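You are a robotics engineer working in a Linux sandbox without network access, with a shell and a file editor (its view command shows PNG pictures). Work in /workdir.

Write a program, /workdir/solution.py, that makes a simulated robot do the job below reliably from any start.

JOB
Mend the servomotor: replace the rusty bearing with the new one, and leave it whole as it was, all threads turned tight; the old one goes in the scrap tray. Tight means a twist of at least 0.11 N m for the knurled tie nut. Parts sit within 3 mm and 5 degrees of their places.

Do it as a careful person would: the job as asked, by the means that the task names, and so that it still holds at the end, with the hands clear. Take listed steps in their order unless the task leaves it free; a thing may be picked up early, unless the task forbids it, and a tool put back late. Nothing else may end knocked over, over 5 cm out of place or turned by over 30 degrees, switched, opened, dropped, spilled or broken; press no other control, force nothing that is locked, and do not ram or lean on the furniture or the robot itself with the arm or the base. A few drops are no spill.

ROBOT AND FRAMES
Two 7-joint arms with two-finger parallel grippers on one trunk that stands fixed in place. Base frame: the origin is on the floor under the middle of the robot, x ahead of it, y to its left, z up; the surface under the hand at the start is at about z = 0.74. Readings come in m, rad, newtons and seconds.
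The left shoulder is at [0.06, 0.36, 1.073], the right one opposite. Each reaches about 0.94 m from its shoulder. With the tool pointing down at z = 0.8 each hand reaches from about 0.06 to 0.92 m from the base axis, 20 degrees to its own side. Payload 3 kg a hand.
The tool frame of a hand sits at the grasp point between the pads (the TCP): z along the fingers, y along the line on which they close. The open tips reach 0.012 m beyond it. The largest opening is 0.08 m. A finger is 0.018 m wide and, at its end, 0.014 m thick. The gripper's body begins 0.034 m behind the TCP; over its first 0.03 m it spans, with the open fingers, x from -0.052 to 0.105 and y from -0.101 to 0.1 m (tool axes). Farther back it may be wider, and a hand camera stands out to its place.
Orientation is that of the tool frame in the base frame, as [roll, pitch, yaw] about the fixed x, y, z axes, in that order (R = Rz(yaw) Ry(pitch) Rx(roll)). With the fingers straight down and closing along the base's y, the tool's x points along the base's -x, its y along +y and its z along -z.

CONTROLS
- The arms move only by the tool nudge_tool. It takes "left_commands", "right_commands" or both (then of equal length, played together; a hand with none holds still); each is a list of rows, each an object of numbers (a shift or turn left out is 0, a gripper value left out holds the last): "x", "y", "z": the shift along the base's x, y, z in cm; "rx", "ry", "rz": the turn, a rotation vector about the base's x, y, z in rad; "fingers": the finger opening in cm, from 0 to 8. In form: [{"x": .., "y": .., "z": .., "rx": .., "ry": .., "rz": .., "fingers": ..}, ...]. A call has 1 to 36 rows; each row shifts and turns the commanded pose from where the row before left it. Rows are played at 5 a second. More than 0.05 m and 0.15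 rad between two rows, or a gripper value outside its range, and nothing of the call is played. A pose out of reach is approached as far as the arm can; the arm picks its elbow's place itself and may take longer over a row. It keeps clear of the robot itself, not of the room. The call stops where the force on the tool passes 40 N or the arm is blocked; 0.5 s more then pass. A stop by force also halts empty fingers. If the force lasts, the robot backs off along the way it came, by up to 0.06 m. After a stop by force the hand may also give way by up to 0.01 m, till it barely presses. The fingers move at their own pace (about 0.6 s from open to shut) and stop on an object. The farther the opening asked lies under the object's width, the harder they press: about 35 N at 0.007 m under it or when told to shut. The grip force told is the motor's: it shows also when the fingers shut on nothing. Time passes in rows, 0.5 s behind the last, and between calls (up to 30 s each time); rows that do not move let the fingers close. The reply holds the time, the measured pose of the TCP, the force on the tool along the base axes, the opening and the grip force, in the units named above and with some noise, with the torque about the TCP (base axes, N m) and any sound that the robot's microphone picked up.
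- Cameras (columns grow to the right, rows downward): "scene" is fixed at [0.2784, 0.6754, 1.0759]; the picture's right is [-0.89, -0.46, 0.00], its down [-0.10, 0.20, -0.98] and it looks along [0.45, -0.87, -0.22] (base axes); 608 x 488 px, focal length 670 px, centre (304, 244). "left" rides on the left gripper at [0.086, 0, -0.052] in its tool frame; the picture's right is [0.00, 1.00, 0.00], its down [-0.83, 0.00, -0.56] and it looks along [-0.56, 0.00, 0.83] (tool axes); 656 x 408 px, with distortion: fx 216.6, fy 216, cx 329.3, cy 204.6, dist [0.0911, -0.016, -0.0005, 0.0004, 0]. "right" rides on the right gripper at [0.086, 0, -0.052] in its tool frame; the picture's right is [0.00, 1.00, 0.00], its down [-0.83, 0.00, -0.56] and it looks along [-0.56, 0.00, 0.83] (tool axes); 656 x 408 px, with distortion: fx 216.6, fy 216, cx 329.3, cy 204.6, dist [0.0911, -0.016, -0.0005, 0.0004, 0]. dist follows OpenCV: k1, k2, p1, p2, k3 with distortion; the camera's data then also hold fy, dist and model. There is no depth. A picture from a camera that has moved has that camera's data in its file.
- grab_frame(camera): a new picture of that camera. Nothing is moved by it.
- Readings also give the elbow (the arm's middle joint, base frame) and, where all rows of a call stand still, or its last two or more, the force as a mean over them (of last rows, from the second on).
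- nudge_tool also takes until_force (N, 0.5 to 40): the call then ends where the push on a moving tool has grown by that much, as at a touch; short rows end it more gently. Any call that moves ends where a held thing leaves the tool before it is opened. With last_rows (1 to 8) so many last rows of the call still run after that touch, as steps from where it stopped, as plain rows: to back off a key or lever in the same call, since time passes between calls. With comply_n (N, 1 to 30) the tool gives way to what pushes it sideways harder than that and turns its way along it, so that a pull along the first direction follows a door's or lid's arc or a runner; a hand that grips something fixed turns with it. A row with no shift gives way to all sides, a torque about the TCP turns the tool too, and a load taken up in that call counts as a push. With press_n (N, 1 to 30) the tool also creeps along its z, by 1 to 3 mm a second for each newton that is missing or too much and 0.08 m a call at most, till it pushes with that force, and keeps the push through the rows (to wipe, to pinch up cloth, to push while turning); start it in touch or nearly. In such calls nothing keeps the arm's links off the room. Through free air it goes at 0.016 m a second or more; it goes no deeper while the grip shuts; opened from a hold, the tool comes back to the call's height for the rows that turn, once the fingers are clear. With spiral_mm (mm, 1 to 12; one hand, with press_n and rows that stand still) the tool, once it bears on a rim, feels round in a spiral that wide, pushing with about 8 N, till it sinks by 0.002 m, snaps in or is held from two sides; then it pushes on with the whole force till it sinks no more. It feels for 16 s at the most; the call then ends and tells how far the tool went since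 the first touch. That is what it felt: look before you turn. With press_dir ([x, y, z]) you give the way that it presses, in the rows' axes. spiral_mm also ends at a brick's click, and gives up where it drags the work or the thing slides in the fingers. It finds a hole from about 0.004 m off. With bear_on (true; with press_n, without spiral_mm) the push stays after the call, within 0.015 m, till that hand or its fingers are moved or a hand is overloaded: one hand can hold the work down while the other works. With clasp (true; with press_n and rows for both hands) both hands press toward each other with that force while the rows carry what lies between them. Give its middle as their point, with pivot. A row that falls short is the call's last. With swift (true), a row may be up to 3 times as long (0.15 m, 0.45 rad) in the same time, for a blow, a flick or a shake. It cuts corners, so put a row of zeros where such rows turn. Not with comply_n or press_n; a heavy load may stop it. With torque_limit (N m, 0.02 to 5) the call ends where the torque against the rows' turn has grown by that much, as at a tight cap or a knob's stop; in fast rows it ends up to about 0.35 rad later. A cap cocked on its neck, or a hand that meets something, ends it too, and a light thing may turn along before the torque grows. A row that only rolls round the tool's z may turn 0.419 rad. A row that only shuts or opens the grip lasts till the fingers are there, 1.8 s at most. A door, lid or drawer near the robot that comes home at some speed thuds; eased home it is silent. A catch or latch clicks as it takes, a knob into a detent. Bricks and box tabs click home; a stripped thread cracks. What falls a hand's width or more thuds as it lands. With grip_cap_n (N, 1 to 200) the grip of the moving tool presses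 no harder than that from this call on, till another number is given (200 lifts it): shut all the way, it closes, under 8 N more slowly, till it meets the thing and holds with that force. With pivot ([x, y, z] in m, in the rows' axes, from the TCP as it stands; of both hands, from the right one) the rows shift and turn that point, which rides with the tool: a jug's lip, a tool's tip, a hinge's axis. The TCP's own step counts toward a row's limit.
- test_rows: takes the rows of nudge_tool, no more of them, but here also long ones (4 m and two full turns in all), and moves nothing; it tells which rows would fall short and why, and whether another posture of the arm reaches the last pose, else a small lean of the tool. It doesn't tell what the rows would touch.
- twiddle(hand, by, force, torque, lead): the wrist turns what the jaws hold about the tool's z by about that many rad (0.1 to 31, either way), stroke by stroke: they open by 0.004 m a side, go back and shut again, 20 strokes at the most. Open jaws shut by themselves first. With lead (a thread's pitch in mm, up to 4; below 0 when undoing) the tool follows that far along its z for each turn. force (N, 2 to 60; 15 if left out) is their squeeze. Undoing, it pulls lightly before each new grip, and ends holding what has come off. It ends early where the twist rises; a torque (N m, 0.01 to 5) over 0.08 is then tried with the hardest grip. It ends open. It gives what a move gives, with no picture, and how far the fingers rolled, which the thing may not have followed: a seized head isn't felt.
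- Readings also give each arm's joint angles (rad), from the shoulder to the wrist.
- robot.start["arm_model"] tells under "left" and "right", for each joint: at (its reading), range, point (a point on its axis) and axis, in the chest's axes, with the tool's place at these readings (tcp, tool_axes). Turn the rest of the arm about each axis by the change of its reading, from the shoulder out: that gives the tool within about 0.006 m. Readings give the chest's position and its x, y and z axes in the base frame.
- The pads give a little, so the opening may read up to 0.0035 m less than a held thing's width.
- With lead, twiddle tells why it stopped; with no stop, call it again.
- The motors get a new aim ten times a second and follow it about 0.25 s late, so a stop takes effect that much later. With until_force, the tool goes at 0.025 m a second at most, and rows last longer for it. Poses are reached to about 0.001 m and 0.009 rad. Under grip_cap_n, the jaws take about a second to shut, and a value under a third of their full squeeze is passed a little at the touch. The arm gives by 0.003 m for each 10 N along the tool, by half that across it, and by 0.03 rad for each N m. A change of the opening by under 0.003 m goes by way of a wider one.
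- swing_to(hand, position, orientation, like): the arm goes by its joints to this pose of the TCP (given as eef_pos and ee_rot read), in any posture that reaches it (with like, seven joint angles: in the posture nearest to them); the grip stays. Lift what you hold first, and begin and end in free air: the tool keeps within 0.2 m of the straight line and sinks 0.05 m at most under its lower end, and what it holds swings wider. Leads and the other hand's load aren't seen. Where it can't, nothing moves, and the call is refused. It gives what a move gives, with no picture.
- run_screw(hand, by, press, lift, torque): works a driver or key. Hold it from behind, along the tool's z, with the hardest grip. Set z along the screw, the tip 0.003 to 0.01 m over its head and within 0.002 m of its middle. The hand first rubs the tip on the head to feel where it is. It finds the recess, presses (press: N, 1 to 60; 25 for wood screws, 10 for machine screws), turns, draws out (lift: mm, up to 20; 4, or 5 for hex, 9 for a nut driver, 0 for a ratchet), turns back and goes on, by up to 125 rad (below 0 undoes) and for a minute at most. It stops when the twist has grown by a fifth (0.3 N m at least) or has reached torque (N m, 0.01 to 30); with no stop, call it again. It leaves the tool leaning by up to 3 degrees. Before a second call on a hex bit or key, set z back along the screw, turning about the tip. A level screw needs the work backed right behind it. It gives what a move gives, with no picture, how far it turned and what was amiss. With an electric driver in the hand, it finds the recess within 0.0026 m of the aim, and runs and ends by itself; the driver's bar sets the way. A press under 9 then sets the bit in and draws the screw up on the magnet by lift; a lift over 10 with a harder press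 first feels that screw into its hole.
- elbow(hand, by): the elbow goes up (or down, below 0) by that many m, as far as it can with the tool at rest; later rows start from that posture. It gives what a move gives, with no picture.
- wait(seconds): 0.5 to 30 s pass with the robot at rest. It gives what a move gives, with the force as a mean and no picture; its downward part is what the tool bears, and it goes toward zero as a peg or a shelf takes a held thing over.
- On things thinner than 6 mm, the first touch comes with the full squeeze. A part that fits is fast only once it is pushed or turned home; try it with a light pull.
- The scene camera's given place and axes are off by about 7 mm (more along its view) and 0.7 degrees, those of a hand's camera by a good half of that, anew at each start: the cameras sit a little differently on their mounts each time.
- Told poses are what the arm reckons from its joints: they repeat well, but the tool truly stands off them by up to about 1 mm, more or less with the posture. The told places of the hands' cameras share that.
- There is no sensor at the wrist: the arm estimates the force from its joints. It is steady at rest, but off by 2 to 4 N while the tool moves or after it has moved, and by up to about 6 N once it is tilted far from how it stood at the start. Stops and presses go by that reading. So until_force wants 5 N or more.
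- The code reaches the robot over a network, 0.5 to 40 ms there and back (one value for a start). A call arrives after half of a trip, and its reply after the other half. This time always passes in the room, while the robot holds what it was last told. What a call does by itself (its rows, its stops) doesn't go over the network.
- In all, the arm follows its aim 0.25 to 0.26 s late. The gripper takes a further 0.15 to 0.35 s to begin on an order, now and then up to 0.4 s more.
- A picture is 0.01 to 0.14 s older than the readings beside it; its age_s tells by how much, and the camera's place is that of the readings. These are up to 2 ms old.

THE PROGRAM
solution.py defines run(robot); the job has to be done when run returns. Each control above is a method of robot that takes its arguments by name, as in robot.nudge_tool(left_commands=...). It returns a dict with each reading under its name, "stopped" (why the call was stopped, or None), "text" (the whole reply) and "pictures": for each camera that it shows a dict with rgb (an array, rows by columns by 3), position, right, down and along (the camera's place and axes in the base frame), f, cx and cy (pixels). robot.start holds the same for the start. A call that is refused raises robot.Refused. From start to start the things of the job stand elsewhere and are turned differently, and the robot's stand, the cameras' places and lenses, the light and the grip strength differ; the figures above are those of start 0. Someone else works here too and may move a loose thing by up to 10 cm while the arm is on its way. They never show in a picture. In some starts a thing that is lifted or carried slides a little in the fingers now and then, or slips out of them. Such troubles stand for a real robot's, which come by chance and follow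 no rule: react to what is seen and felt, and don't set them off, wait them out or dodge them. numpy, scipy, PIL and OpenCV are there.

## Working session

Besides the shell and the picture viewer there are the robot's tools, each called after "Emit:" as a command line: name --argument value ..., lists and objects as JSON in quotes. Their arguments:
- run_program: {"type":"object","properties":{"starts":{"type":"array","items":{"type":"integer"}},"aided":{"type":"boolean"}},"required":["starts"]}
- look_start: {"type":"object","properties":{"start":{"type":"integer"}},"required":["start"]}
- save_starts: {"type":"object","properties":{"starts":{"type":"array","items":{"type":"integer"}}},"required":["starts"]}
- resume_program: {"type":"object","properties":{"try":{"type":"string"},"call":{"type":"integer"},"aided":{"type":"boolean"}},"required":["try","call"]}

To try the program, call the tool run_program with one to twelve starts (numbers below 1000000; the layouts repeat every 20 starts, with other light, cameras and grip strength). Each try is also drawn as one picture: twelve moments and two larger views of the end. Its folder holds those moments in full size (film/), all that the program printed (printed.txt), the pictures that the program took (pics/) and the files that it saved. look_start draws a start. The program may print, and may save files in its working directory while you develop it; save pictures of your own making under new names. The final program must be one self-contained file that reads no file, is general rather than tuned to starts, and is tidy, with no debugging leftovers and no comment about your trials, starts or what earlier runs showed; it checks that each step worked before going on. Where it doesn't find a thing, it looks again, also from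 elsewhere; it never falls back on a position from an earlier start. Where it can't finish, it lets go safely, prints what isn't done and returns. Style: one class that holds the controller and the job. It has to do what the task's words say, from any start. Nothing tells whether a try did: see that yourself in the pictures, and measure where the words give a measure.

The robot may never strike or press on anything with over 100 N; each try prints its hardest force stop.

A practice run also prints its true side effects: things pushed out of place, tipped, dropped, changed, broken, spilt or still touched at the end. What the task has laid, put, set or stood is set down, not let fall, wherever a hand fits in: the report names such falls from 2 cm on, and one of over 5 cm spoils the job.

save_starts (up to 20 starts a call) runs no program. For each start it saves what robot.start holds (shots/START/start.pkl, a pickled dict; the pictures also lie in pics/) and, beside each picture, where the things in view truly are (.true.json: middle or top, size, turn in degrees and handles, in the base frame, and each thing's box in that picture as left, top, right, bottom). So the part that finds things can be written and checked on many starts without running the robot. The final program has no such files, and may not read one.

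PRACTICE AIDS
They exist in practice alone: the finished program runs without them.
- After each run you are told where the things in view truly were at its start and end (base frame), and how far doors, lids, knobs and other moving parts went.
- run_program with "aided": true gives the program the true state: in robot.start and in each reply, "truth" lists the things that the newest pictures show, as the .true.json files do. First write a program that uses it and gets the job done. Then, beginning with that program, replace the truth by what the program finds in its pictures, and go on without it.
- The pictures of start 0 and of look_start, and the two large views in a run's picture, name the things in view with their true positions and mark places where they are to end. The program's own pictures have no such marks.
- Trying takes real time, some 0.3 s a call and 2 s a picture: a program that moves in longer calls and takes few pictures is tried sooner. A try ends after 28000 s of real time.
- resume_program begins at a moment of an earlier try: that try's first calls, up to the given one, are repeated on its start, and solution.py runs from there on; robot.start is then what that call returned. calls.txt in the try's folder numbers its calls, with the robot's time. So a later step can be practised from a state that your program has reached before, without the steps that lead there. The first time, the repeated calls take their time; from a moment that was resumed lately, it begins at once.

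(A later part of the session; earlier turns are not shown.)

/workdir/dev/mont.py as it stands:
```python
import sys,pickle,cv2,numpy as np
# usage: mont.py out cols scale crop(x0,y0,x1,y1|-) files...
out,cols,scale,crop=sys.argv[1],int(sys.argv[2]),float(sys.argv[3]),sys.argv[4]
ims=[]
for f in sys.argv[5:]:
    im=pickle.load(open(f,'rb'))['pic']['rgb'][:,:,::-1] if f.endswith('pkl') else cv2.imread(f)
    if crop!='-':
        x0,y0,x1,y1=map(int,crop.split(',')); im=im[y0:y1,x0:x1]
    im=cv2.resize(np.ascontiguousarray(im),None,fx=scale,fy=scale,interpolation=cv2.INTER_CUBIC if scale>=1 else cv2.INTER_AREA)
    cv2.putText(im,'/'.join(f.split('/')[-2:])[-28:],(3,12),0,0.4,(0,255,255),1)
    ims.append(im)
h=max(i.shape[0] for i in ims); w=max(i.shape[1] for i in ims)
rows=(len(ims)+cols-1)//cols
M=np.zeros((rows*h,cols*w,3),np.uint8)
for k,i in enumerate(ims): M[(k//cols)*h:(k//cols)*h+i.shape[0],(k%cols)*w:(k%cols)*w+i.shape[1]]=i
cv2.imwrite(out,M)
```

View /tmp/a.png

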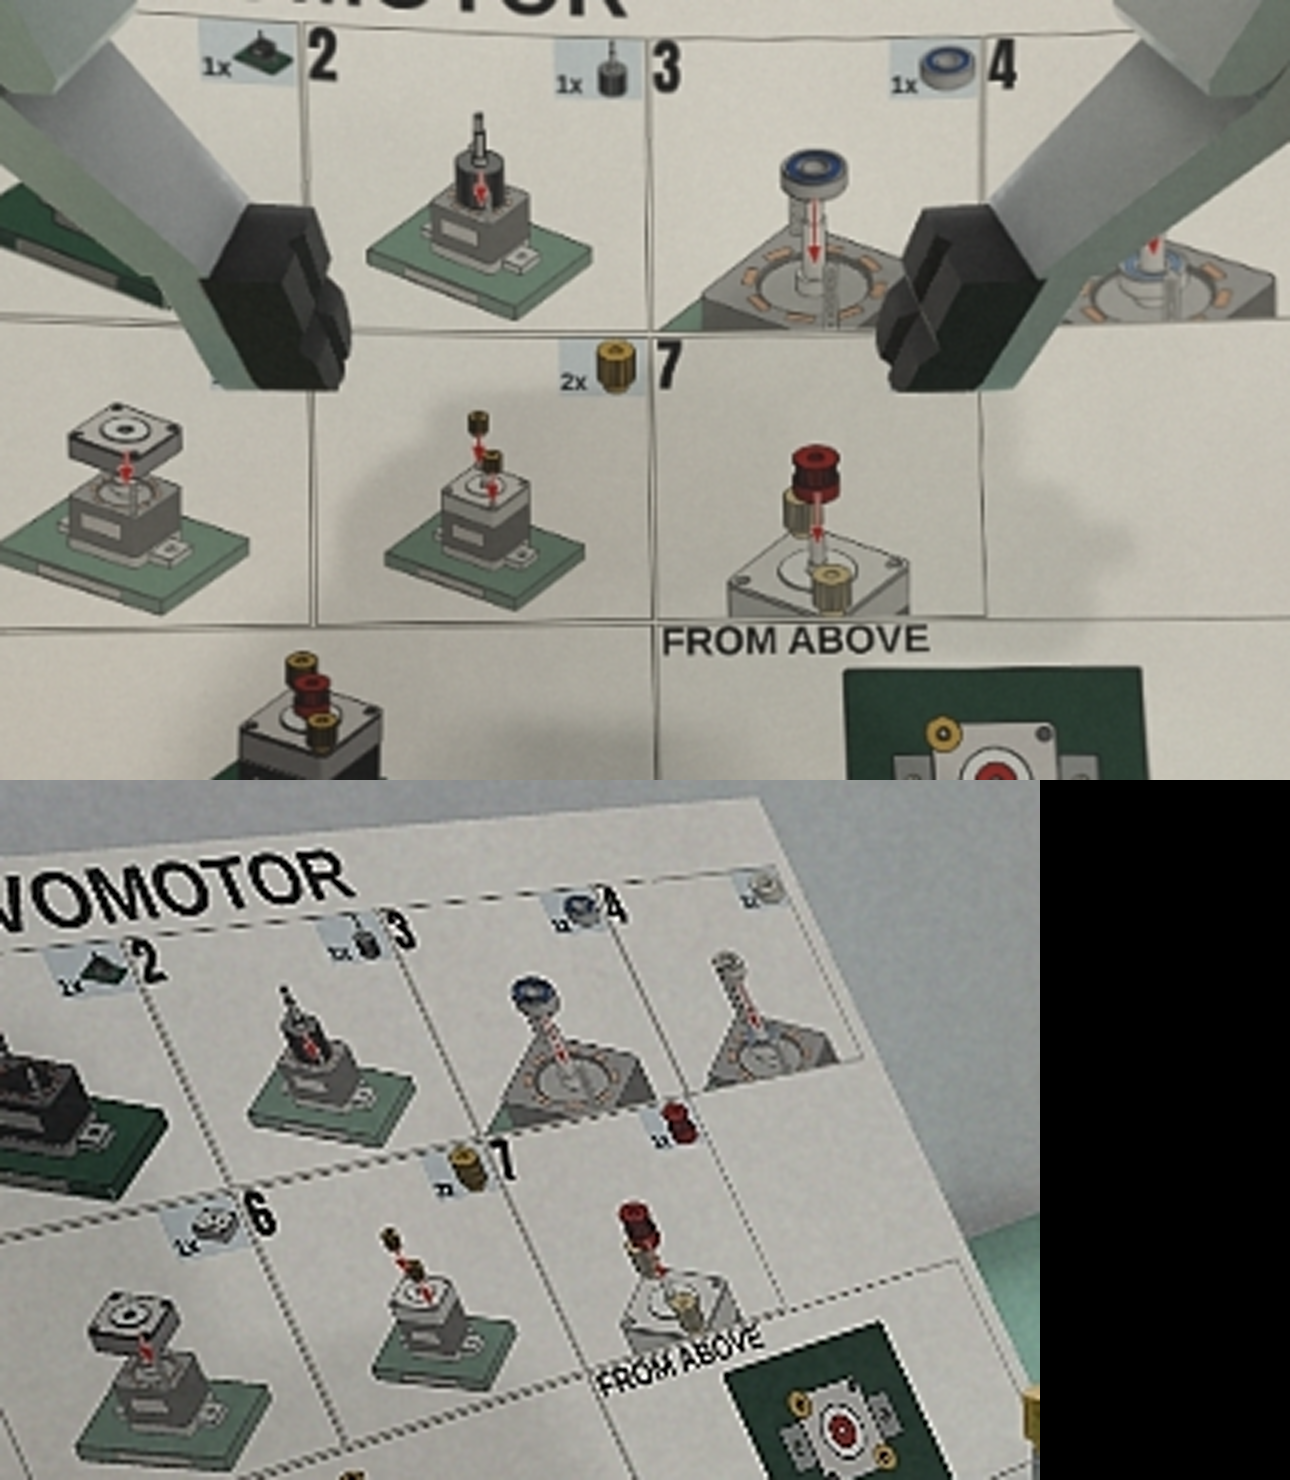

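```bash
cd /workdir; cat > dev/base.py <<'EOF'
import numpy as np, cv2, pickle, math
from scipy.spatial.transform import Rotation as Rot

def R_of(rpy): return Rot.from_euler('xyz', rpy).as_matrix()
def down(yaw=0.0, pitch=0.0):
    # tool straight down, turned by yaw about base z, leaning about its own y
    return Rot.from_euler('z', yaw).as_matrix() @ np.diag([-1.,1,-1]) @ Rot.from_euler('y', pitch).as_matrix()
def yaw_of(R): return math.atan2(-R[1,0],-R[0,0])

class Dev:
    def __init__(s, robot, h='left'):
        s.r=robot; s.last=robot.start; s.h=h; s.cmd={}
    def call(s, name, show=True, **k):
        s.last=getattr(s.r,name)(**k)
        if show: s.brief(name+str({a:b for a,b in k.items() if 'commands' not in a}))
        return s.last
    def brief(s,tag=''):
        L=s.last; h=s.h
        p,R=s.pose(h)
        extra=[l for l in L['text'].split('\n') if not l.startswith(('left','right','chest','time','truth'))]
        tilt=np.degrees(R[:2,2]).round(2)
        print(f"{tag} t={L['time']} p={(p*1000).round(1)} yaw={np.degrees(yaw_of(R)):.1f} tilt={tilt} F={L[h+'_force']} M={L[h+'_moment']} w={L[h+'_grip_width']} g={L[h+'_grasp_force']} stop={L['stopped']} {extra}")
    def pose(s,h=None):
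        h=h or s.h
        return np.array(s.last[h+'_eef_pos']), R_of(s.last[h+'_ee_rot'])
    def rows(s,rows,show=True,**k): return s.call('nudge_tool',show=show,**{s.h+'_commands':rows},**k)
    def move(s,p=None,R=None,f=None,step=0.04,show=False,still=0,**k):
        p0,R0=s.pose()
        d=np.zeros(3) if p is None else np.array(p)-p0
        rv=np.zeros(3) if R is None else Rot.from_matrix(R@R0.T).as_rotvec()
        n=max(1,int(np.ceil(max(np.linalg.norm(d)/step,np.linalg.norm(rv)/0.14))))
        row=dict(x=d[0]*100/n,y=d[1]*100/n,z=d[2]*100/n,rx=rv[0]/n,ry=rv[1]/n,rz=rv[2]/n)
        if f is not None: row['fingers']=f*100
        rows=[row]*n+[{'x':0}]*still
        while rows:
            s.rows(rows[:36],show=show,**k); rows=rows[36:]
            if s.last['stopped']:
                if not show: s.brief('STOP')
                break
        return s.last
    def goto(s,p,R,f=None,show=True,**k):
        s.move(p,R,f,**k); s.move(p,R,f,show=show)
    def dz(s,dz,step=0.01,still=0,**k):
        n=max(1,int(np.ceil(abs(dz)/step)))
        return s.rows([{'z':dz*100/n}]*n+[{'x':0}]*still,**k)
    def grip(s,f,**k): return s.rows([{'fingers':f*100},{'x':0},{'x':0}],**k)
    def snap(s,name,cam=None,truth=None):
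        cam=cam or s.h
        r=s.r.grab_frame(camera=cam)
        p=r['pictures'][cam]
        s.truth=r.get('truth')
        pickle.dump(dict(pic=p,read={k:v for k,v in s.last.items() if k!='pictures'},truth=r.get('truth')),open(name+'.pkl','wb'))
        if truth is not None:
            for t in s.truth or []:
                if 'centre' in t and 'size' in t and any(w in t['name'] for w in truth): print('     T',name,t['name'],t['centre'],t['size'],t['yaw'],t['tilt'],t['foot_top_z'])
        return p
    def thing(s,name,src=None):
        return [t for t in (src or s.r.start['truth']) if t['name']==name and 'centre' in t]
EOF
cat > dev/e2.py <<'EOF'
def run(robot):
    d=Dev(robot,'right')
    d.move([0.45,-0.4,1.05]); d.h='left'
    m=np.array([0.5283,-0.060,0]); b=np.array([0.62,0.268,0]); sy=np.radians(-71); by=np.radians(-100)
    def onb(u,v,z): return b+[u*np.cos(by)-v*np.sin(by),u*np.sin(by)+v*np.cos(by),z]
    diag=sy+np.radians(135)-np.pi
    Z=np.array([0,0,1.])
    d.move(m+Z*0.95,down(diag),f=0.04)
    d.goto(m+Z*0.87,down(diag))
    d.snap('p0')
    d.goto(m+Z*0.842,down(diag),step=0.01)
    d.grip(0)
    d.snap('p1',truth=['pulley','stand'])
    for i in range(8):
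        d.dz(0.002,still=2)
    d.snap('p2',truth=['pulley','stand','rotor'])
    d.dz(0.02)
    d.snap('p3',truth=['pulley','stand','rotor'])
    d.dz(0.03)
    d.snap('p4',truth=[''])
EOF
cat dev/base.py dev/e2.py > solution.py
```

```text
(no output)
```

Emit:
run_program --starts '[3]' --aided true

```text
start 3: the program ran to its end; ended at 21 s after 22 calls; force stops 0; side effects: mr pulley is still touched; picture: runs/003_start3/film.png
truly, at the start (base frame, m): motor service stand middle [0.528, -0.06, 0.785], turned -71.0 degrees; new bearing middle [0.548, 0.21, 0.758], turned -100.0 degrees; motor front cap middle [0.528, -0.06, 0.813], turned -71.0 degrees; knurled tie nut middle [0.543, -0.03, 0.831], turned -71.0 degrees; knurled tie nut middle [0.514, -0.09, 0.831], turned -71.0 degrees; belt pulley middle [0.528, -0.06, 0.837], turned -71.0 degrees; scrap tray top [0.596, -0.253, 0.744], turned -127.0 degrees; motor parts board middle [0.62, 0.268, 0.75], turned -100.0 degrees; scrap tray middle [0.596, -0.253, 0.752], turned -127.0 degrees; servomotor leaflet middle [0.884, 0.036, 0.873], turned -87.0 degrees
truly, at the end (base frame, m): motor service stand middle [0.528, -0.06, 0.785], turned -71.0 degrees; motor rotor middle [0.528, -0.06, 0.801], turned -71.0 degrees; new bearing middle [0.548, 0.21, 0.758], turned -100.0 degrees; motor front cap middle [0.528, -0.06, 0.813], turned -71.0 degrees; knurled tie nut middle [0.543, -0.03, 0.831], turned -71.0 degrees; knurled tie nut middle [0.514, -0.09, 0.831], turned -71.0 degrees; belt pulley middle [0.528, -0.061, 0.903], turned -71.0 degrees; scrap tray top [0.596, -0.253, 0.744], turned -127.0 degrees; scrap tray middle [0.596, -0.253, 0.752], turned -127.0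 degrees; servomotor leaflet middle [0.884, 0.036, 0.873], turned -87.0 degrees; motor parts board middle [0.62, 0.268, 0.75], turned -100.0 degrees
F=[0.9, -1.5, 0.2] M=[0.11, 0.06, 0.03] w=0.0189 g=40.3 stop=None ['heard: pop']
nudge_tool{} t=14.1 p=[528.4 -59.4 850. ] yaw=-116.1 tilt=[0.18 0.17] F=[0.1, -2.1, 0.8] M=[0.14, -0.01, -0.01] w=0.0189 g=40.0 stop=None []
nudge_tool{} t=15.2 p=[528.2 -59.4 851.8] yaw=-116.1 tilt=[0.18 0.17] F=[0.5, -0.9, 0.8] M=[0.03, 0.03, -0.01] w=0.0189 g=40.1 stop=None []
nudge_tool{} t=16.3 p=[528.4 -59.4 853.9] yaw=-116.1 tilt=[0.18 0.17] F=[0.4, -0.3, 0.2] M=[-0.04, 0.02, 0.02] w=0.0189 g=39.8 stop=None []
nudge_tool{} t=17.4 p=[528.3 -59.4 855.7] yaw=-116.1 tilt=[0.18 0.17] F=[1.8, 0.2, -0.1] M=[-0.1, 0.2, 0.01] w=0.0189 g=40.1 stop=None []
nudge_tool{} t=18.5 p=[528.3 -59.6 858. ] yaw=-116.1 tilt=[0.18 0.17] F=[1.0, -0.5, 0.9] M=[0.0, 0.15, 0.0] w=0.0189 g=39.9 stop=None []
     T p2 motor service stand [0.528, -0.06, 0.785] [0.14, 0.11, 0.09] -71.0 0 [0.74, 0.83]
     T p2 motor rotor [0.528, -0.06, 0.801] [0.038, 0.038, 0.084] -71.0 0 [0.759, 0.843]
     T p2 belt pulley [0.528, -0.06, 0.853] [0.02, 0.02, 0.018] -71.0 0 [0.844, 0.862]
nudge_tool{} t=19.4 p=[528.1 -59.3 878.4] yaw=-116.1 tilt=[0.18 0.17] F=[0.1, -0.9, 0.8] M=[0.06, 0.06, 0.01] w=0.0189 g=39.8 stop=None []
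     T p3 motor service stand [0.528, -0.06, 0.785] [0.14, 0.11, 0.09] -71.0 0 [0.74, 0.83]
     T p3 motor rotor [0.528, -0.06, 0.801] [0.038, 0.038, 0.084] -71.0 0 [0.759, 0.843]
     T p3 belt pulley [0.528, -0.06, 0.873] [0.02, 0.02, 0.018] -71.0 0 [0.864, 0.882]
nudge_tool{} t=20.5 p=[528.3 -59.9 908.1] yaw=-115.9 tilt=[0.23 0.27] F=[1.0, -1.2, 0.5] M=[0.01, 0.06, 0.12] w=0.0189 g=40.3 stop=None []
     T p4 motor service stand [0.528, -0.06, 0.785] [0.14, 0.11, 0.09] -71.0 0 [0.74, 0.83]
     T p4 motor rotor [0.528, -0.06, 0.801] [0.038, 0.038, 0.084] -71.0 0 [0.759, 0.843]
     T p4 new bearing [0.548, 0.21, 0.758] [0.022, 0.022, 0.007] -100.0 0 [0.755, 0.762]
     T p4 motor front cap [0.528, -0.06, 0.813] [0.058, 0.058, 0.022] -71.0 0 [0.802, 0.823]
     T p4 knurled tie nut [0.543, -0.03, 0.831] [0.017, 0.017, 0.019] -71.0 0 [0.822, 0.841]
     T p4 knurled tie nut [0.514, -0.09, 0.831] [0.017, 0.017, 0.019] -71.0 0 [0.822, 0.841]
     T p4 belt pulley [0.528, -0.061, 0.903] [0.02, 0.02, 0.018] -71.0 0 [0.894, 0.912]
     T p4 scrap tray [0.596, -0.253, 0.752] [0.11, 0.09, 0.024] -127.0 0 [0.74, 0.764]
     T p4 servomotor leaflet [0.884, 0.036, 0.873] [0.42, 0.193, 0.265] -87.0 0 [0.74, 1.005]
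     T p4 motor parts board [0.62, 0.268, 0.75] [0.22, 0.22, 0.021] -100.0 0 [0.74, 0.761]
```

```bash
cd /workdir/runs/003_start3; head -9 printed.txt; tail -3 calls.txt; python3 ../../dev/mont.py /tmp/b.png 3 1.5 180,130,480,400 p0.pkl p1.pkl p3.pkl
cat > /workdir/dev/geo.py <<'EOF'
import numpy as np, cv2, pickle
def load(f): return pickle.load(open(f,'rb'))
def proj(pic,P):
    P=np.asarray(P,float); d=P-np.array(pic['position'])
    x=d@np.array(pic['right']); y=d@np.array(pic['down']); z=d@np.array(pic['along'])
    x=x/z;y=y/z
    if 'dist' in pic:
        k1,k2,p1,p2,k3=pic['dist']; r2=x*x+y*y; g=1+k1*r2+k2*r2**2+k3*r2**3
        x,y=x*g+2*p1*x*y+p2*(r2+2*x*x), y*g+p1*(r2+2*y*y)+2*p2*x*y
    return np.stack([pic['cx']+pic['f']*x, pic['cy']+pic.get('fy',pic['f'])*y],-1)
def ortho(pic,c,yaw,half,res,z):
    n=int(2*half/res); u=(np.arange(n)-n/2+.5)*res
    U,V=np.meshgrid(u,-u)
    P=np.stack([c[0]+U*np.cos(yaw)-V*np.sin(yaw),c[1]+U*np.sin(yaw)+V*np.cos(yaw),U*0+z],-1)
    q=proj(pic,P).astype(np.float32)
    return cv2.remap(pic['rgb'],q[...,0],q[...,1],cv2.INTER_CUBIC)
EOF
cd /workdir/runs/002_start3; python3 -c "
import sys; sys.path.insert(0,'/workdir/dev')
from geo import *
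ims=[ortho(load(f)['pic'],[0.62,0.268],np.radians(-100),0.125,0.0004,0.748) for f in ['b0.pkl','b1.pkl']]
cv2.imwrite('/tmp/a.png',np.hstack(ims)[:,:,::-1])
"
```

```text
nudge_tool{} t=6.5 p=[528.  -60.4 869.7] yaw=-115.6 tilt=[ 0.24 -0.24] F=[0.7, -0.5, -0.4] M=[0.05, 0.13, -0.07] w=0.04 g=0.0 stop=None []
nudge_tool{} t=8.3 p=[528.5 -59.5 842.2] yaw=-116.1 tilt=[0.18 0.17] F=[-0.3, -1.3, 0.5] M=[0.08, -0.05, 0.0] w=0.04 g=0.0 stop=None []
nudge_tool{} t=9.6 p=[528.6 -59.5 842.2] yaw=-116.1 tilt=[0.18 0.17] F=[1.3, -0.7, 1.2] M=[0.0, 0.12, 0.01] w=0.0189 g=40.4 stop=None []
     T p1 motor service stand [0.528, -0.06, 0.785] [0.14, 0.11, 0.09] -71.0 0 [0.74, 0.83]
     T p1 belt pulley [0.528, -0.06, 0.837] [0.02, 0.02, 0.018] -71.0 0 [0.828, 0.846]
nudge_tool{} t=10.7 p=[528.5 -59.4 842.2] yaw=-116.1 tilt=[0.13 0.19] F=[0.7, -0.4, -2.4] M=[-0.02, 0.1, -0.01] w=0.0189 g=40.5 stop=None []
nudge_tool{} t=11.8 p=[528.1 -59.4 843.4] yaw=-116.1 tilt=[0.18 0.29] F=[1.0, -0.8, -5.5] M=[0.05, 0.11, 0.0] w=0.0189 g=40.0 stop=None []
nudge_tool{} t=12.9 p=[528.5 -59.7 847.9] yaw=-116.1 tilt=[0.18 0.17] F=[0.9, -1.5, 0.2] M=[0.11, 0.06, 0.03] w=0.0189 g=40.3 stop=None ['heard: pop']
nudge_tool{} t=14.1 p=[528.4 -59.4 850. ] yaw=-116.1 tilt=[0.18 0.17] F=[0.1, -2.1, 0.8] M=[0.14, -0.01, -0.01] w=0.0189 g=40.0 stop=None []
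20 19.4 s grab_frame
21 20.5 s nudge_tool
22 20.5 s grab_frame
```

View /tmp/b.png

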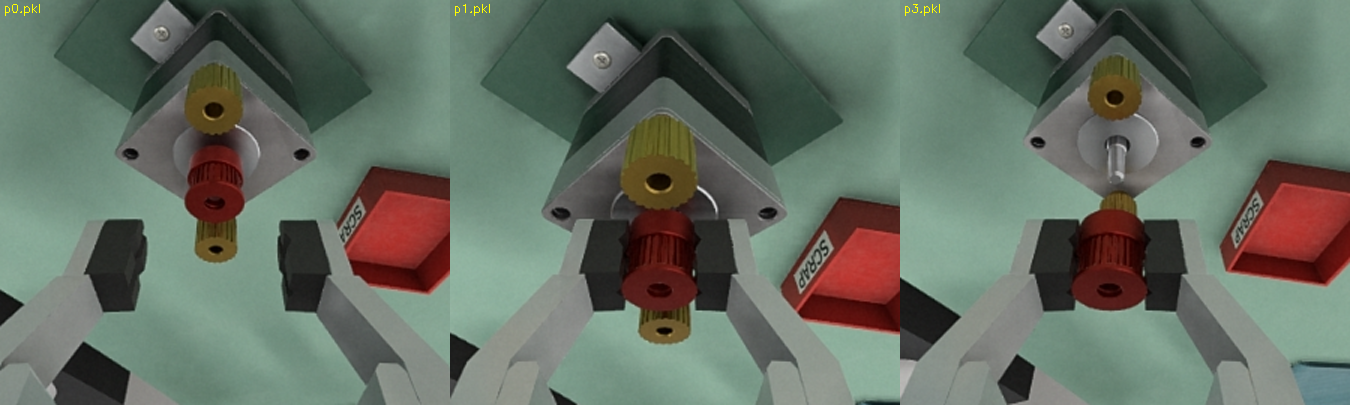

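View /tmp/a.png

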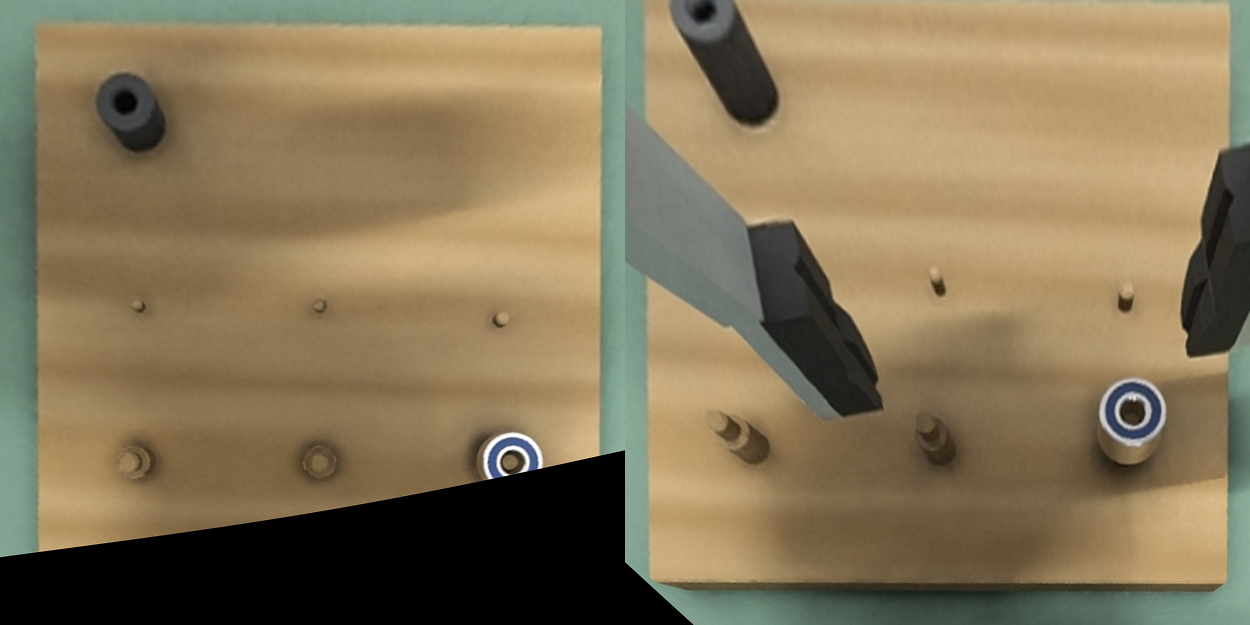

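```bash
cd /workdir; cat > dev/e3.py <<'EOF'
def run(robot):
    d=Dev(robot,'left')
    m=np.array([0.5283,-0.060,0]); b=np.array([0.62,0.268,0]); sy=np.radians(-71); by=np.radians(-100)
    def onb(u,v,z): return b+[u*np.cos(by)-v*np.sin(by),u*np.sin(by)+v*np.cos(by),z]
    diag=sy+np.radians(135)-np.pi
    Z=np.array([0,0,1.])
    d.move(onb(0.07,-0.004,0.90),down(0))
    d.goto(onb(0.07,-0.004,0.785),down(0))
    d.snap('q0',truth=['pulley','board'])
    d.dz(-0.03,step=0.002,until_force=6)
    d.snap('q1',truth=['pulley','board'])
    d.grip(0.035)
    d.snap('q2',truth=['pulley','board'])
    d.dz(0.12,step=0.04)
    n1=m+0.0332*np.array([np.cos(diag),np.sin(diag),0])
    d.move(n1+Z*0.89,down(-0.6),f=0.03)
    d.goto(n1+Z*0.865,down(-0.6))
    d.snap('q3',truth=['nut'])
    d.goto(n1+Z*0.839,down(-0.6),step=0.01)
    d.snap('q4',truth=['nut'])
    d.call('twiddle',hand='left',by=-3.0,force=30,lead=-1.0)
    d.snap('q5',truth=['nut','stand'])
    d.call('twiddle',hand='left',by=-6.28,force=15,lead=-1.0)
    d.snap('q6',truth=['nut','stand'])
    d.call('twiddle',hand='left',by=-31,force=15,lead=-1.0)
    d.snap('q7',truth=['nut','stand'])
EOF
cat dev/base.py dev/e3.py > solution.py
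```

```text
(no output)
```

Emit:
resume_program --try "003_start3" --call 22 --aided true

```text
start 3: the program ran to its end; ended at 166 s after 22 calls; force stops 0; side effects: none; picture: runs/004_start3/film.png
truly, at the start (base frame, m): motor service stand middle [0.528, -0.06, 0.785], turned -71.0 degrees; new bearing middle [0.548, 0.21, 0.758], turned -100.0 degrees; motor front cap middle [0.528, -0.06, 0.813], turned -71.0 degrees; knurled tie nut middle [0.543, -0.03, 0.831], turned -71.0 degrees; knurled tie nut middle [0.514, -0.09, 0.831], turned -71.0 degrees; belt pulley middle [0.528, -0.06, 0.837], turned -71.0 degrees; scrap tray top [0.596, -0.253, 0.744], turned -127.0 degrees; motor parts board middle [0.62, 0.268, 0.75], turned -100.0 degrees; scrap tray middle [0.596, -0.253, 0.752], turned -127.0 degrees; servomotor leaflet middle [0.884, 0.036, 0.873], turned -87.0 degrees
truly, at the end (base frame, m): motor service stand middle [0.528, -0.06, 0.785], turned -71.0 degrees; motor rotor middle [0.528, -0.061, 0.801], turned -71.0 degrees; new bearing middle [0.548, 0.21, 0.758], turned -100.0 degrees; motor front cap middle [0.528, -0.06, 0.813], turned -71.0 degrees; knurled tie nut middle [0.543, -0.03, 0.831], turned -71.0 degrees; knurled tie nut middle [0.514, -0.09, 0.835], turned -13.0 degrees; belt pulley middle [0.603, 0.2, 0.758], turned 52.0 degrees; scrap tray top [0.596, -0.253, 0.744], turned -127.0 degrees; scrap tray middle [0.596, -0.253, 0.752], turned -127.0 degrees; servomotor leaflet middle [0.884, 0.036, 0.873], turned -87.0 degrees; motor parts board middle [0.62, 0.268, 0.75], turned -100.0 degrees
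=0.0348 g=0.0 stop=None []
     T q2 belt pulley [0.603, 0.2, 0.758] [0.02, 0.02, 0.018] 52.0 0 [0.749, 0.767]
     T q2 motor parts board [0.62, 0.268, 0.75] [0.22, 0.22, 0.021] -100.0 0 [0.74, 0.761]
nudge_tool{} t=31.5 p=[603.3 200.7 887.4] yaw=-0.0 tilt=[-0.11 -0.21] F=[0.7, -1.1, 0.2] M=[0.07, -0.11, 0.02] w=0.0348 g=0.0 stop=None []
nudge_tool{} t=35.0 p=[513.6 -89.9 865.4] yaw=-34.0 tilt=[-0.26 -0.28] F=[0.7, -1.0, 0.3] M=[-0.16, 0.01, 0.0] w=0.0298 g=0.0 stop=None []
     T q3 knurled tie nut [0.543, -0.03, 0.831] [0.017, 0.017, 0.019] -71.0 0 [0.822, 0.841]
     T q3 knurled tie nut [0.514, -0.09, 0.831] [0.017, 0.017, 0.019] -71.0 0 [0.822, 0.841]
nudge_tool{} t=36.9 p=[513.8 -90.4 840.9] yaw=-34.5 tilt=[ 0.19 -0.02] F=[0.1, -1.7, 9.3] M=[0.3, 0.02, -0.02] w=0.0298 g=0.1 stop=None []
     T q4 knurled tie nut [0.543, -0.03, 0.831] [0.017, 0.017, 0.019] -71.0 0 [0.822, 0.841]
     T q4 knurled tie nut [0.514, -0.09, 0.831] [0.017, 0.017, 0.019] -71.0 0 [0.822, 0.841]
twiddle{'hand': 'left', 'by': -3.0, 'force': 30, 'lead': -1.0} t=57.4 p=[513.1 -90.9 839.1] yaw=17.5 tilt=[-0.41 -0.03] F=[0.7, -1.0, 0.8] M=[0.1, -0.04, 0.1] w=0.0259 g=0.0 stop=None ['fingers rolled: -3.002', 'strokes: 3']
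     T q5 motor service stand [0.528, -0.06, 0.785] [0.14, 0.11, 0.09] -71.0 0 [0.74, 0.83]
     T q5 knurled tie nut [0.543, -0.03, 0.831] [0.017, 0.017, 0.019] -71.0 0 [0.822, 0.841]
     T q5 knurled tie nut [0.514, -0.09, 0.832] [0.017, 0.017, 0.019] 101.0 0 [0.822, 0.841]
twiddle{'hand': 'left', 'by': -6.28, 'force': 15, 'lead': -1.0} t=90.9 p=[513.5 -90.8 839.6] yaw=17.5 tilt=[-0.23 -0.04] F=[0.9, 0.3, -0.5] M=[0.01, 0.02, -0.02] w=0.0263 g=0.0 stop=None ['fingers rolled: -6.283', 'strokes: 3']
     T q6 motor service stand [0.528, -0.06, 0.785] [0.14, 0.11, 0.09] -71.0 0 [0.74, 0.83]
     T q6 knurled tie nut [0.543, -0.03, 0.831] [0.017, 0.017, 0.019] -71.0 0 [0.822, 0.841]
     T q6 knurled tie nut [0.514, -0.09, 0.833] [0.017, 0.017, 0.019] 99.0 0 [0.823, 0.842]
twiddle{'hand': 'left', 'by': -31, 'force': 15, 'lead': -1.0} t=165.9 p=[513.6 -90.9 841.2] yaw=88.4 tilt=[ 0.08 -0.29] F=[0.9, 0.1, 1.5] M=[0.1, 0.1, 0.01] w=0.0263 g=0.0 stop=None ['fingers rolled: -16.93', 'strokes: 6']
     T q7 motor service stand [0.528, -0.06, 0.785] [0.14, 0.11, 0.09] -71.0 0 [0.74, 0.83]
     T q7 knurled tie nut [0.543, -0.03, 0.831] [0.017, 0.017, 0.019] -71.0 0 [0.822, 0.841]
     T q7 knurled tie nut [0.514, -0.09, 0.835] [0.017, 0.017, 0.019] -13.0 0 [0.825, 0.844]
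```

```bash
cd /workdir/runs/004_start3; head -9 printed.txt; tail -8 calls.txt; python3 ../../dev/mont.py /tmp/b.png 4 1.3 180,130,480,400 q0.pkl q1.pkl q2.pkl q3.pkl q4.pkl q5.pkl q6.pkl q7.pkl
```

```text
nudge_tool{} t=26.0 p=[604.2 199.9 784.6] yaw=-0.0 tilt=[0.   0.09] F=[-0.2, -1.4, 1.7] M=[0.13, 0.04, 0.06] w=0.0189 g=40.2 stop=None []
     T q0 belt pulley [0.605, 0.201, 0.779] [0.02, 0.02, 0.018] 51.0 0 [0.77, 0.788]
     T q0 motor parts board [0.62, 0.268, 0.75] [0.22, 0.22, 0.021] -100.0 0 [0.74, 0.761]
nudge_tool{'until_force': 6} t=28.7 p=[603.9 200.1 767.4] yaw=-0.0 tilt=[0.   0.09] F=[0.0, 0.4, 2.5] M=[-0.11, 0.18, 0.07] w=0.0189 g=40.2 stop=stopped in row 11 (left hand): the force on the tool changed by as much as was asked; the commanded pose now lies on the row's line, as far along as the tool got ["stopped in row 11 (left hand): the force on the tool changed by as much as was asked; the commanded pose now lies on the row's line, as far along as the tool got"]
     T q1 belt pulley [0.605, 0.201, 0.762] [0.02, 0.02, 0.018] 51.0 0 [0.753, 0.771]
     T q1 motor parts board [0.62, 0.268, 0.75] [0.22, 0.22, 0.021] -100.0 0 [0.74, 0.761]
nudge_tool{} t=30.2 p=[603.9 200.1 767.3] yaw=-0.0 tilt=[0.   0.09] F=[0.1, 0.3, 1.7] M=[-0.11, 0.15, 0.06] w=0.0348 g=0.0 stop=None []
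     T q2 belt pulley [0.603, 0.2, 0.758] [0.02, 0.02, 0.018] 52.0 0 [0.749, 0.767]
     T q2 motor parts board [0.62, 0.268, 0.75] [0.22, 0.22, 0.021] -100.0 0 [0.74, 0.761]
37 36.9 s nudge_tool
38 36.9 s grab_frame
39 57.4 s twiddle
40 57.4 s grab_frame
41 90.9 s twiddle
42 90.9 s grab_frame
43 165.9 s twiddle
44 165.9 s grab_frame
```

View /tmp/b.png

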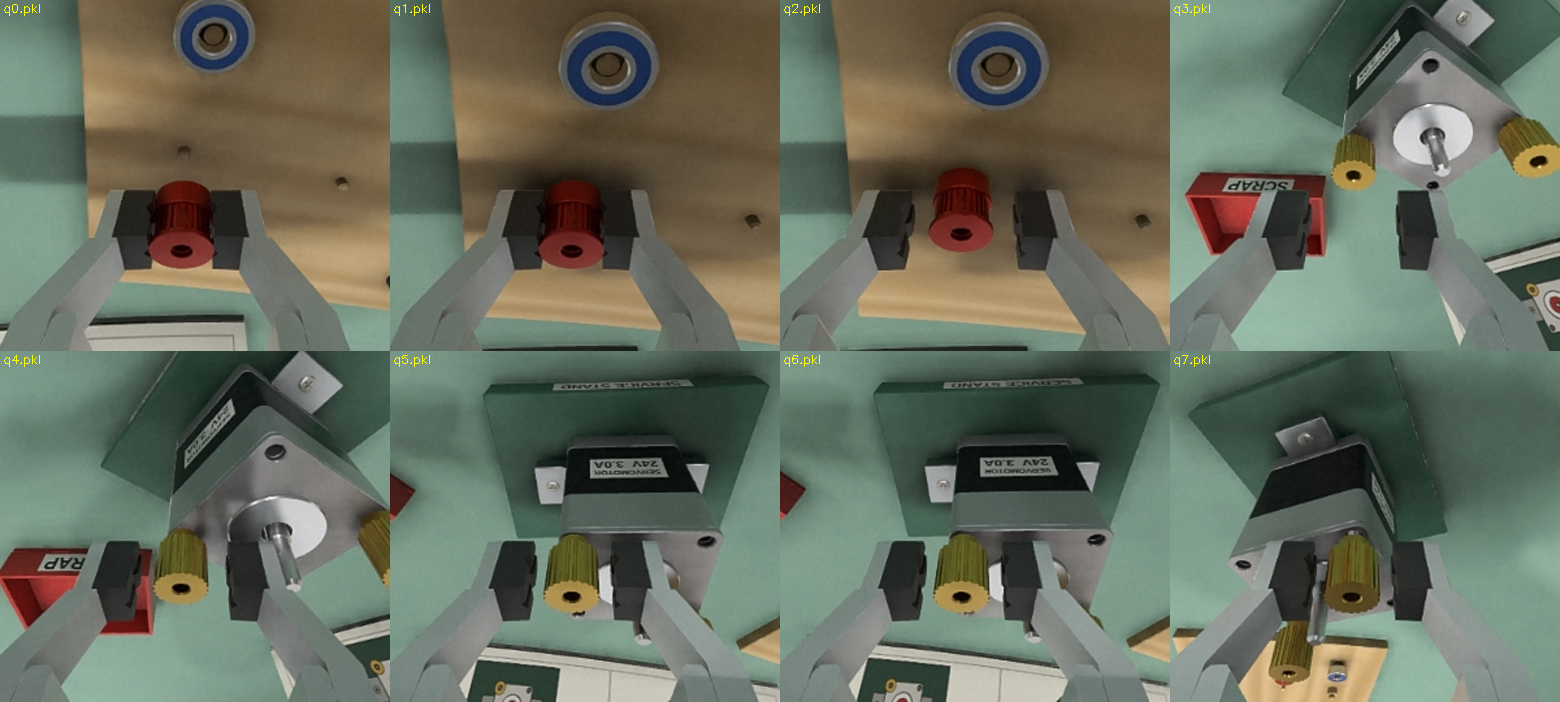

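```bash
cd /workdir; cat > dev/e4.py <<'EOF'
def run(robot):
    d=Dev(robot,'left')
    for i in range(6):
        r=d.call('twiddle',hand='left',by=-31,force=15,lead=-0.8)
        d.snap(f'r{i}',truth=['nut','rotor'])
        if r['left_grasp_force']>3: break
    d.dz(0.005)
    d.snap(f'r7',truth=['nut','rotor'])
    d.dz(0.02)
    d.snap(f'r8',truth=['nut','rotor'])
EOF
cat dev/base.py dev/e4.py > solution.py
```

```text
(no output)
```

Emit:
resume_program --try "004_start3" --call 44 --aided true

```text
start 3: the program ran to its end; ended at 228 s after 6 calls; force stops 0; side effects: mr nut1 is still touched; picture: runs/005_start3/film.png
truly, at the start (base frame, m): motor service stand middle [0.528, -0.06, 0.785], turned -71.0 degrees; new bearing middle [0.548, 0.21, 0.758], turned -100.0 degrees; motor front cap middle [0.528, -0.06, 0.813], turned -71.0 degrees; knurled tie nut middle [0.543, -0.03, 0.831], turned -71.0 degrees; knurled tie nut middle [0.514, -0.09, 0.831], turned -71.0 degrees; belt pulley middle [0.528, -0.06, 0.837], turned -71.0 degrees; scrap tray top [0.596, -0.253, 0.744], turned -127.0 degrees; motor parts board middle [0.62, 0.268, 0.75], turned -100.0 degrees; scrap tray middle [0.596, -0.253, 0.752], turned -127.0 degrees; servomotor leaflet middle [0.884, 0.036, 0.873], turned -87.0 degrees
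truly, at the end (base frame, m): motor service stand middle [0.528, -0.06, 0.785], turned -71.0 degrees; motor rotor middle [0.528, -0.061, 0.801], turned -71.0 degrees; new bearing middle [0.548, 0.21, 0.758], turned -100.0 degrees; motor front cap middle [0.528, -0.06, 0.813], turned -71.0 degrees; knurled tie nut middle [0.543, -0.031, 0.831], turned -71.0 degrees; knurled tie nut middle [0.514, -0.09, 0.867], turned -12.0 degrees; belt pulley middle [0.603, 0.2, 0.758], turned 45.0 degrees; scrap tray top [0.596, -0.253, 0.744], turned -127.0 degrees; scrap tray middle [0.596, -0.253, 0.752], turned -127.0 degrees; servomotor leaflet middle [0.884, 0.036, 0.873], turned -87.0 degrees; motor parts board middle [0.62, 0.268, 0.75], turned -100.0 degrees
twiddle{'hand': 'left', 'by': -31, 'force': 15, 'lead': -0.8} t=226.3 p=[513.3 -90.5 847.7] yaw=88.9 tilt=[-0.39 -0.57] F=[0.4, 0.0, 1.6] M=[0.04, 0.03, -0.05] w=0.0163 g=11.6 stop=it has come off its thread and is still held ['fingers rolled: -12.566', 'strokes: 5', 'stopped: it has come off its thread and is still held']
     T r0 motor rotor [0.528, -0.061, 0.801] [0.038, 0.038, 0.084] -71.0 0 [0.759, 0.843]
     T r0 knurled tie nut [0.543, -0.031, 0.831] [0.017, 0.017, 0.019] -71.0 0 [0.822, 0.841]
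     T r0 knurled tie nut [0.514, -0.09, 0.841] [0.017, 0.017, 0.019] -12.0 1 [0.831, 0.851]
nudge_tool{} t=227.5 p=[513.4 -90.4 853. ] yaw=88.9 tilt=[-0.39 -0.57] F=[0.3, -0.6, 0.8] M=[0.07, -0.02, -0.05] w=0.0159 g=40.2 stop=None []
     T r7 motor rotor [0.528, -0.061, 0.801] [0.038, 0.038, 0.084] -71.0 0 [0.759, 0.843]
     T r7 knurled tie nut [0.543, -0.031, 0.831] [0.017, 0.017, 0.019] -71.0 0 [0.822, 0.841]
     T r7 knurled tie nut [0.514, -0.09, 0.846] [0.017, 0.017, 0.019] -12.0 1 [0.837, 0.856]
nudge_tool{} t=228.4 p=[513.2 -90.7 873.2] yaw=88.9 tilt=[-0.39 -0.57] F=[0.0, -0.3, 0.5] M=[-0.04, -0.09, -0.04] w=0.0159 g=39.9 stop=None []
     T r8 motor rotor [0.528, -0.061, 0.801] [0.038, 0.038, 0.084] -71.0 0 [0.759, 0.843]
     T r8 knurled tie nut [0.543, -0.031, 0.831] [0.017, 0.017, 0.019] -71.0 0 [0.822, 0.841]
     T r8 knurled tie nut [0.514, -0.09, 0.867] [0.017, 0.017, 0.019] -12.0 1 [0.857, 0.876]
```

```bash
cd /workdir/runs/005_start3; cat printed.txt; tail -3 calls.txt
```

```text
twiddle{'hand': 'left', 'by': -31, 'force': 15, 'lead': -0.8} t=226.3 p=[513.3 -90.5 847.7] yaw=88.9 tilt=[-0.39 -0.57] F=[0.4, 0.0, 1.6] M=[0.04, 0.03, -0.05] w=0.0163 g=11.6 stop=it has come off its thread and is still held ['fingers rolled: -12.566', 'strokes: 5', 'stopped: it has come off its thread and is still held']
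     T r0 motor rotor [0.528, -0.061, 0.801] [0.038, 0.038, 0.084] -71.0 0 [0.759, 0.843]
     T r0 knurled tie nut [0.543, -0.031, 0.831] [0.017, 0.017, 0.019] -71.0 0 [0.822, 0.841]
     T r0 knurled tie nut [0.514, -0.09, 0.841] [0.017, 0.017, 0.019] -12.0 1 [0.831, 0.851]
nudge_tool{} t=227.5 p=[513.4 -90.4 853. ] yaw=88.9 tilt=[-0.39 -0.57] F=[0.3, -0.6, 0.8] M=[0.07, -0.02, -0.05] w=0.0159 g=40.2 stop=None []
     T r7 motor rotor [0.528, -0.061, 0.801] [0.038, 0.038, 0.084] -71.0 0 [0.759, 0.843]
     T r7 knurled tie nut [0.543, -0.031, 0.831] [0.017, 0.017, 0.019] -71.0 0 [0.822, 0.841]
     T r7 knurled tie nut [0.514, -0.09, 0.846] [0.017, 0.017, 0.019] -12.0 1 [0.837, 0.856]
nudge_tool{} t=228.4 p=[513.2 -90.7 873.2] yaw=88.9 tilt=[-0.39 -0.57] F=[0.0, -0.3, 0.5] M=[-0.04, -0.09, -0.04] w=0.0159 g=39.9 stop=None []
     T r8 motor rotor [0.528, -0.061, 0.801] [0.038, 0.038, 0.084] -71.0 0 [0.759, 0.843]
     T r8 knurled tie nut [0.543, -0.031, 0.831] [0.017, 0.017, 0.019] -71.0 0 [0.822, 0.841]
     T r8 knurled tie nut [0.514, -0.09, 0.867] [0.017, 0.017, 0.019] -12.0 1 [0.857, 0.876]
48 227.5 s grab_frame
49 228.4 s nudge_tool
50 228.5 s grab_frame
```

```bash
cd /workdir; cat > dev/e5.py <<'EOF'
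def run(robot):
    d=Dev(robot,'left')
    m=np.array([0.528,-0.0603,0]); b=np.array([0.62,0.268,0]); sy=np.radians(-71); by=np.radians(-100)
    def onb(u,v,z): return b+[u*np.cos(by)-v*np.sin(by),u*np.sin(by)+v*np.cos(by),z]
    diag=sy+np.radians(135)-np.pi
    Z=np.array([0,0,1.])
    d.dz(0.03,step=0.03)
    d.move(onb(0.0,0,0.90),down(0))
    d.goto(onb(0.0,0,0.785),down(0))
    d.snap('q0',truth=['nut'])
    d.dz(-0.03,step=0.002,until_force=6)
    d.snap('q1',truth=['nut'])
    d.grip(0.03)
    d.snap('q2',truth=['nut'])
    d.dz(0.12,step=0.04)
    n=m-0.0332*np.array([np.cos(diag),np.sin(diag),0])
    d.move(n+Z*0.89,down(-0.45),f=0.024)
    d.goto(n+Z*0.865,down(-0.45))
    d.goto(n+Z*0.841,down(-0.45),step=0.01)
    d.snap('q3',truth=['nut'])
    def turn(a,lead=0,**k):
        n=int(np.ceil(abs(a)/0.41))
        r=d.rows([{'rz':a/n,'z':lead*a/n/2/np.pi*100}]*n,**k); print('      J',r['left_joint angles'])
    turn(-3.5)
    for i in range(9):
        d.rows([{'fingers':0}])
        try:
            turn(5.0,0.0008)
        except robot.Refused as e:
            print(e); turn(5.0)
        z0=d.pose()[0][2]
        if i>=5:
            d.dz(0.002)
            d.snap(f's{i}',truth=['nut','stand'])
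            if d.pose()[0][2]-z0>0.0015: break
            d.dz(-0.002)
        d.rows([{'fingers':2.4}])
        turn(-5.0)
    d.dz(0.02)
    d.snap(f'r8',truth=['nut','rotor'])
EOF
cat dev/base.py dev/e5.py > solution.py
```

```text
(no output)
```

Emit:
resume_program --try "005_start3" --call 50 --aided true

```text
start 3: the program ran to its end; ended at 333 s after 67 calls; force stops 0; side effects: none; picture: runs/006_start3/film.png
truly, at the start (base frame, m): motor service stand middle [0.528, -0.06, 0.785], turned -71.0 degrees; new bearing middle [0.548, 0.21, 0.758], turned -100.0 degrees; motor front cap middle [0.528, -0.06, 0.813], turned -71.0 degrees; knurled tie nut middle [0.543, -0.03, 0.831], turned -71.0 degrees; knurled tie nut middle [0.514, -0.09, 0.831], turned -71.0 degrees; belt pulley middle [0.528, -0.06, 0.837], turned -71.0 degrees; scrap tray top [0.596, -0.253, 0.744], turned -127.0 degrees; motor parts board middle [0.62, 0.268, 0.75], turned -100.0 degrees; scrap tray middle [0.596, -0.253, 0.752], turned -127.0 degrees; servomotor leaflet middle [0.884, 0.036, 0.873], turned -87.0 degrees
truly, at the end (base frame, m): motor service stand middle [0.528, -0.06, 0.785], turned -71.0 degrees; motor rotor middle [0.528, -0.06, 0.801], turned -71.0 degrees; new bearing middle [0.548, 0.21, 0.758], turned -100.0 degrees; motor front cap middle [0.529, -0.06, 0.813], turned -71.0 degrees; knurled tie nut middle [0.543, -0.03, 0.836], turned -9.0 degrees; knurled tie nut middle [0.619, 0.269, 0.758], turned -101.0 degrees; belt pulley middle [0.603, 0.2, 0.758], turned 45.0 degrees; scrap tray top [0.596, -0.253, 0.744], turned -127.0 degrees; scrap tray middle [0.596, -0.253, 0.752], turned -127.0 degrees; motor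 parts board middle [0.62, 0.268, 0.75], turned -100.0 degrees; servomotor leaflet middle [0.884, 0.036, 0.873], turned -87.0 degrees
=[-0.22  0.26] F=[-1.4, -2.4, -1.0] M=[0.21, -0.11, 0.1] w=0.0156 g=39.9 stop=None []
     T s7 motor service stand [0.528, -0.06, 0.785] [0.14, 0.11, 0.09] -71.0 0 [0.74, 0.83]
     T s7 knurled tie nut [0.543, -0.03, 0.837] [0.017, 0.017, 0.019] 64.0 0 [0.828, 0.847]
     T s7 knurled tie nut [0.619, 0.269, 0.758] [0.017, 0.017, 0.019] -101.0 0 [0.749, 0.768]
nudge_tool{} t=318.4 p=[542.7 -31.  841.9] yaw=60.4 tilt=[-0.09  0.25] F=[-1.2, -1.1, 3.2] M=[0.22, -0.14, 0.12] w=0.0156 g=40.2 stop=None []
nudge_tool{} t=319.5 p=[542.8 -30.8 841.1] yaw=60.4 tilt=[-0.09  0.25] F=[0.2, -0.8, 1.6] M=[0.19, -0.14, 0.11] w=0.0237 g=0.0 stop=None []
nudge_tool{} t=322.6 p=[542.7 -30.  841.6] yaw=133.1 tilt=[ 0.14 -0.02] F=[0.1, -1.1, 1.5] M=[0.08, -0.02, 0.06] w=0.0237 g=0.0 stop=None []
      J [0.25, 0.593, 0.447, 1.934, -0.387, 0.696, -3.028]
nudge_tool{} t=323.7 p=[543.2 -30.7 841.7] yaw=133.8 tilt=[ 0.15 -0.02] F=[0.9, -1.5, 1.1] M=[0.07, 0.08, 0.06] w=0.016 g=40.1 stop=None []
nudge_tool{} t=326.8 p=[542.7 -31.  841.9] yaw=60.5 tilt=[-0.46  0.06] F=[-2.6, -3.7, 0.4] M=[-0.03, 0.05, -0.05] w=0.016 g=40.0 stop=None []
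      J [1.152, 0.609, -0.494, 1.923, 0.431, 0.721, 1.459]
nudge_tool{} t=327.6 p=[542.6 -31.3 842.9] yaw=60.2 tilt=[-0.43  0.12] F=[-1.1, -1.4, 1.2] M=[-0.05, 0.0, -0.12] w=0.016 g=39.6 stop=None []
     T s8 motor service stand [0.528, -0.06, 0.785] [0.14, 0.11, 0.09] -71.0 0 [0.74, 0.83]
     T s8 knurled tie nut [0.543, -0.03, 0.838] [0.017, 0.017, 0.019] -9.0 0 [0.828, 0.847]
     T s8 knurled tie nut [0.619, 0.269, 0.758] [0.017, 0.017, 0.019] -101.0 0 [0.749, 0.768]
nudge_tool{} t=328.3 p=[542.8 -31.4 841.7] yaw=60.0 tilt=[-0.49  0.02] F=[-2.6, -1.5, 1.2] M=[-0.05, 0.06, -0.1] w=0.016 g=39.8 stop=None []
nudge_tool{} t=329.4 p=[542.9 -31.1 841.3] yaw=60.1 tilt=[-0.12  0.2 ] F=[0.6, -1.4, 0.6] M=[0.04, 0.09, -0.08] w=0.0241 g=0.1 stop=None []
nudge_tool{} t=332.5 p=[543.  -31.1 841.3] yaw=133.1 tilt=[0.07 0.06] F=[0.4, -0.1, 1.3] M=[-0.08, -0.01, 0.07] w=0.0241 g=0.1 stop=None []
      J [0.241, 0.599, 0.457, 1.93, -0.398, 0.702, -3.023]
nudge_tool{} t=333.4 p=[543.1 -30.1 861.4] yaw=133.6 tilt=[-0.02 -0.02] F=[1.1, -2.1, 0.6] M=[0.17, 0.15, 0.1] w=0.0241 g=0.0 stop=None []
     T r8 motor rotor [0.528, -0.06, 0.801] [0.038, 0.038, 0.084] -71.0 0 [0.759, 0.843]
     T r8 knurled tie nut [0.543, -0.03, 0.836] [0.017, 0.017, 0.019] -9.0 0 [0.827, 0.846]
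     T r8 knurled tie nut [0.619, 0.269, 0.758] [0.017, 0.017, 0.019] -101.0 0 [0.749, 0.768]
```

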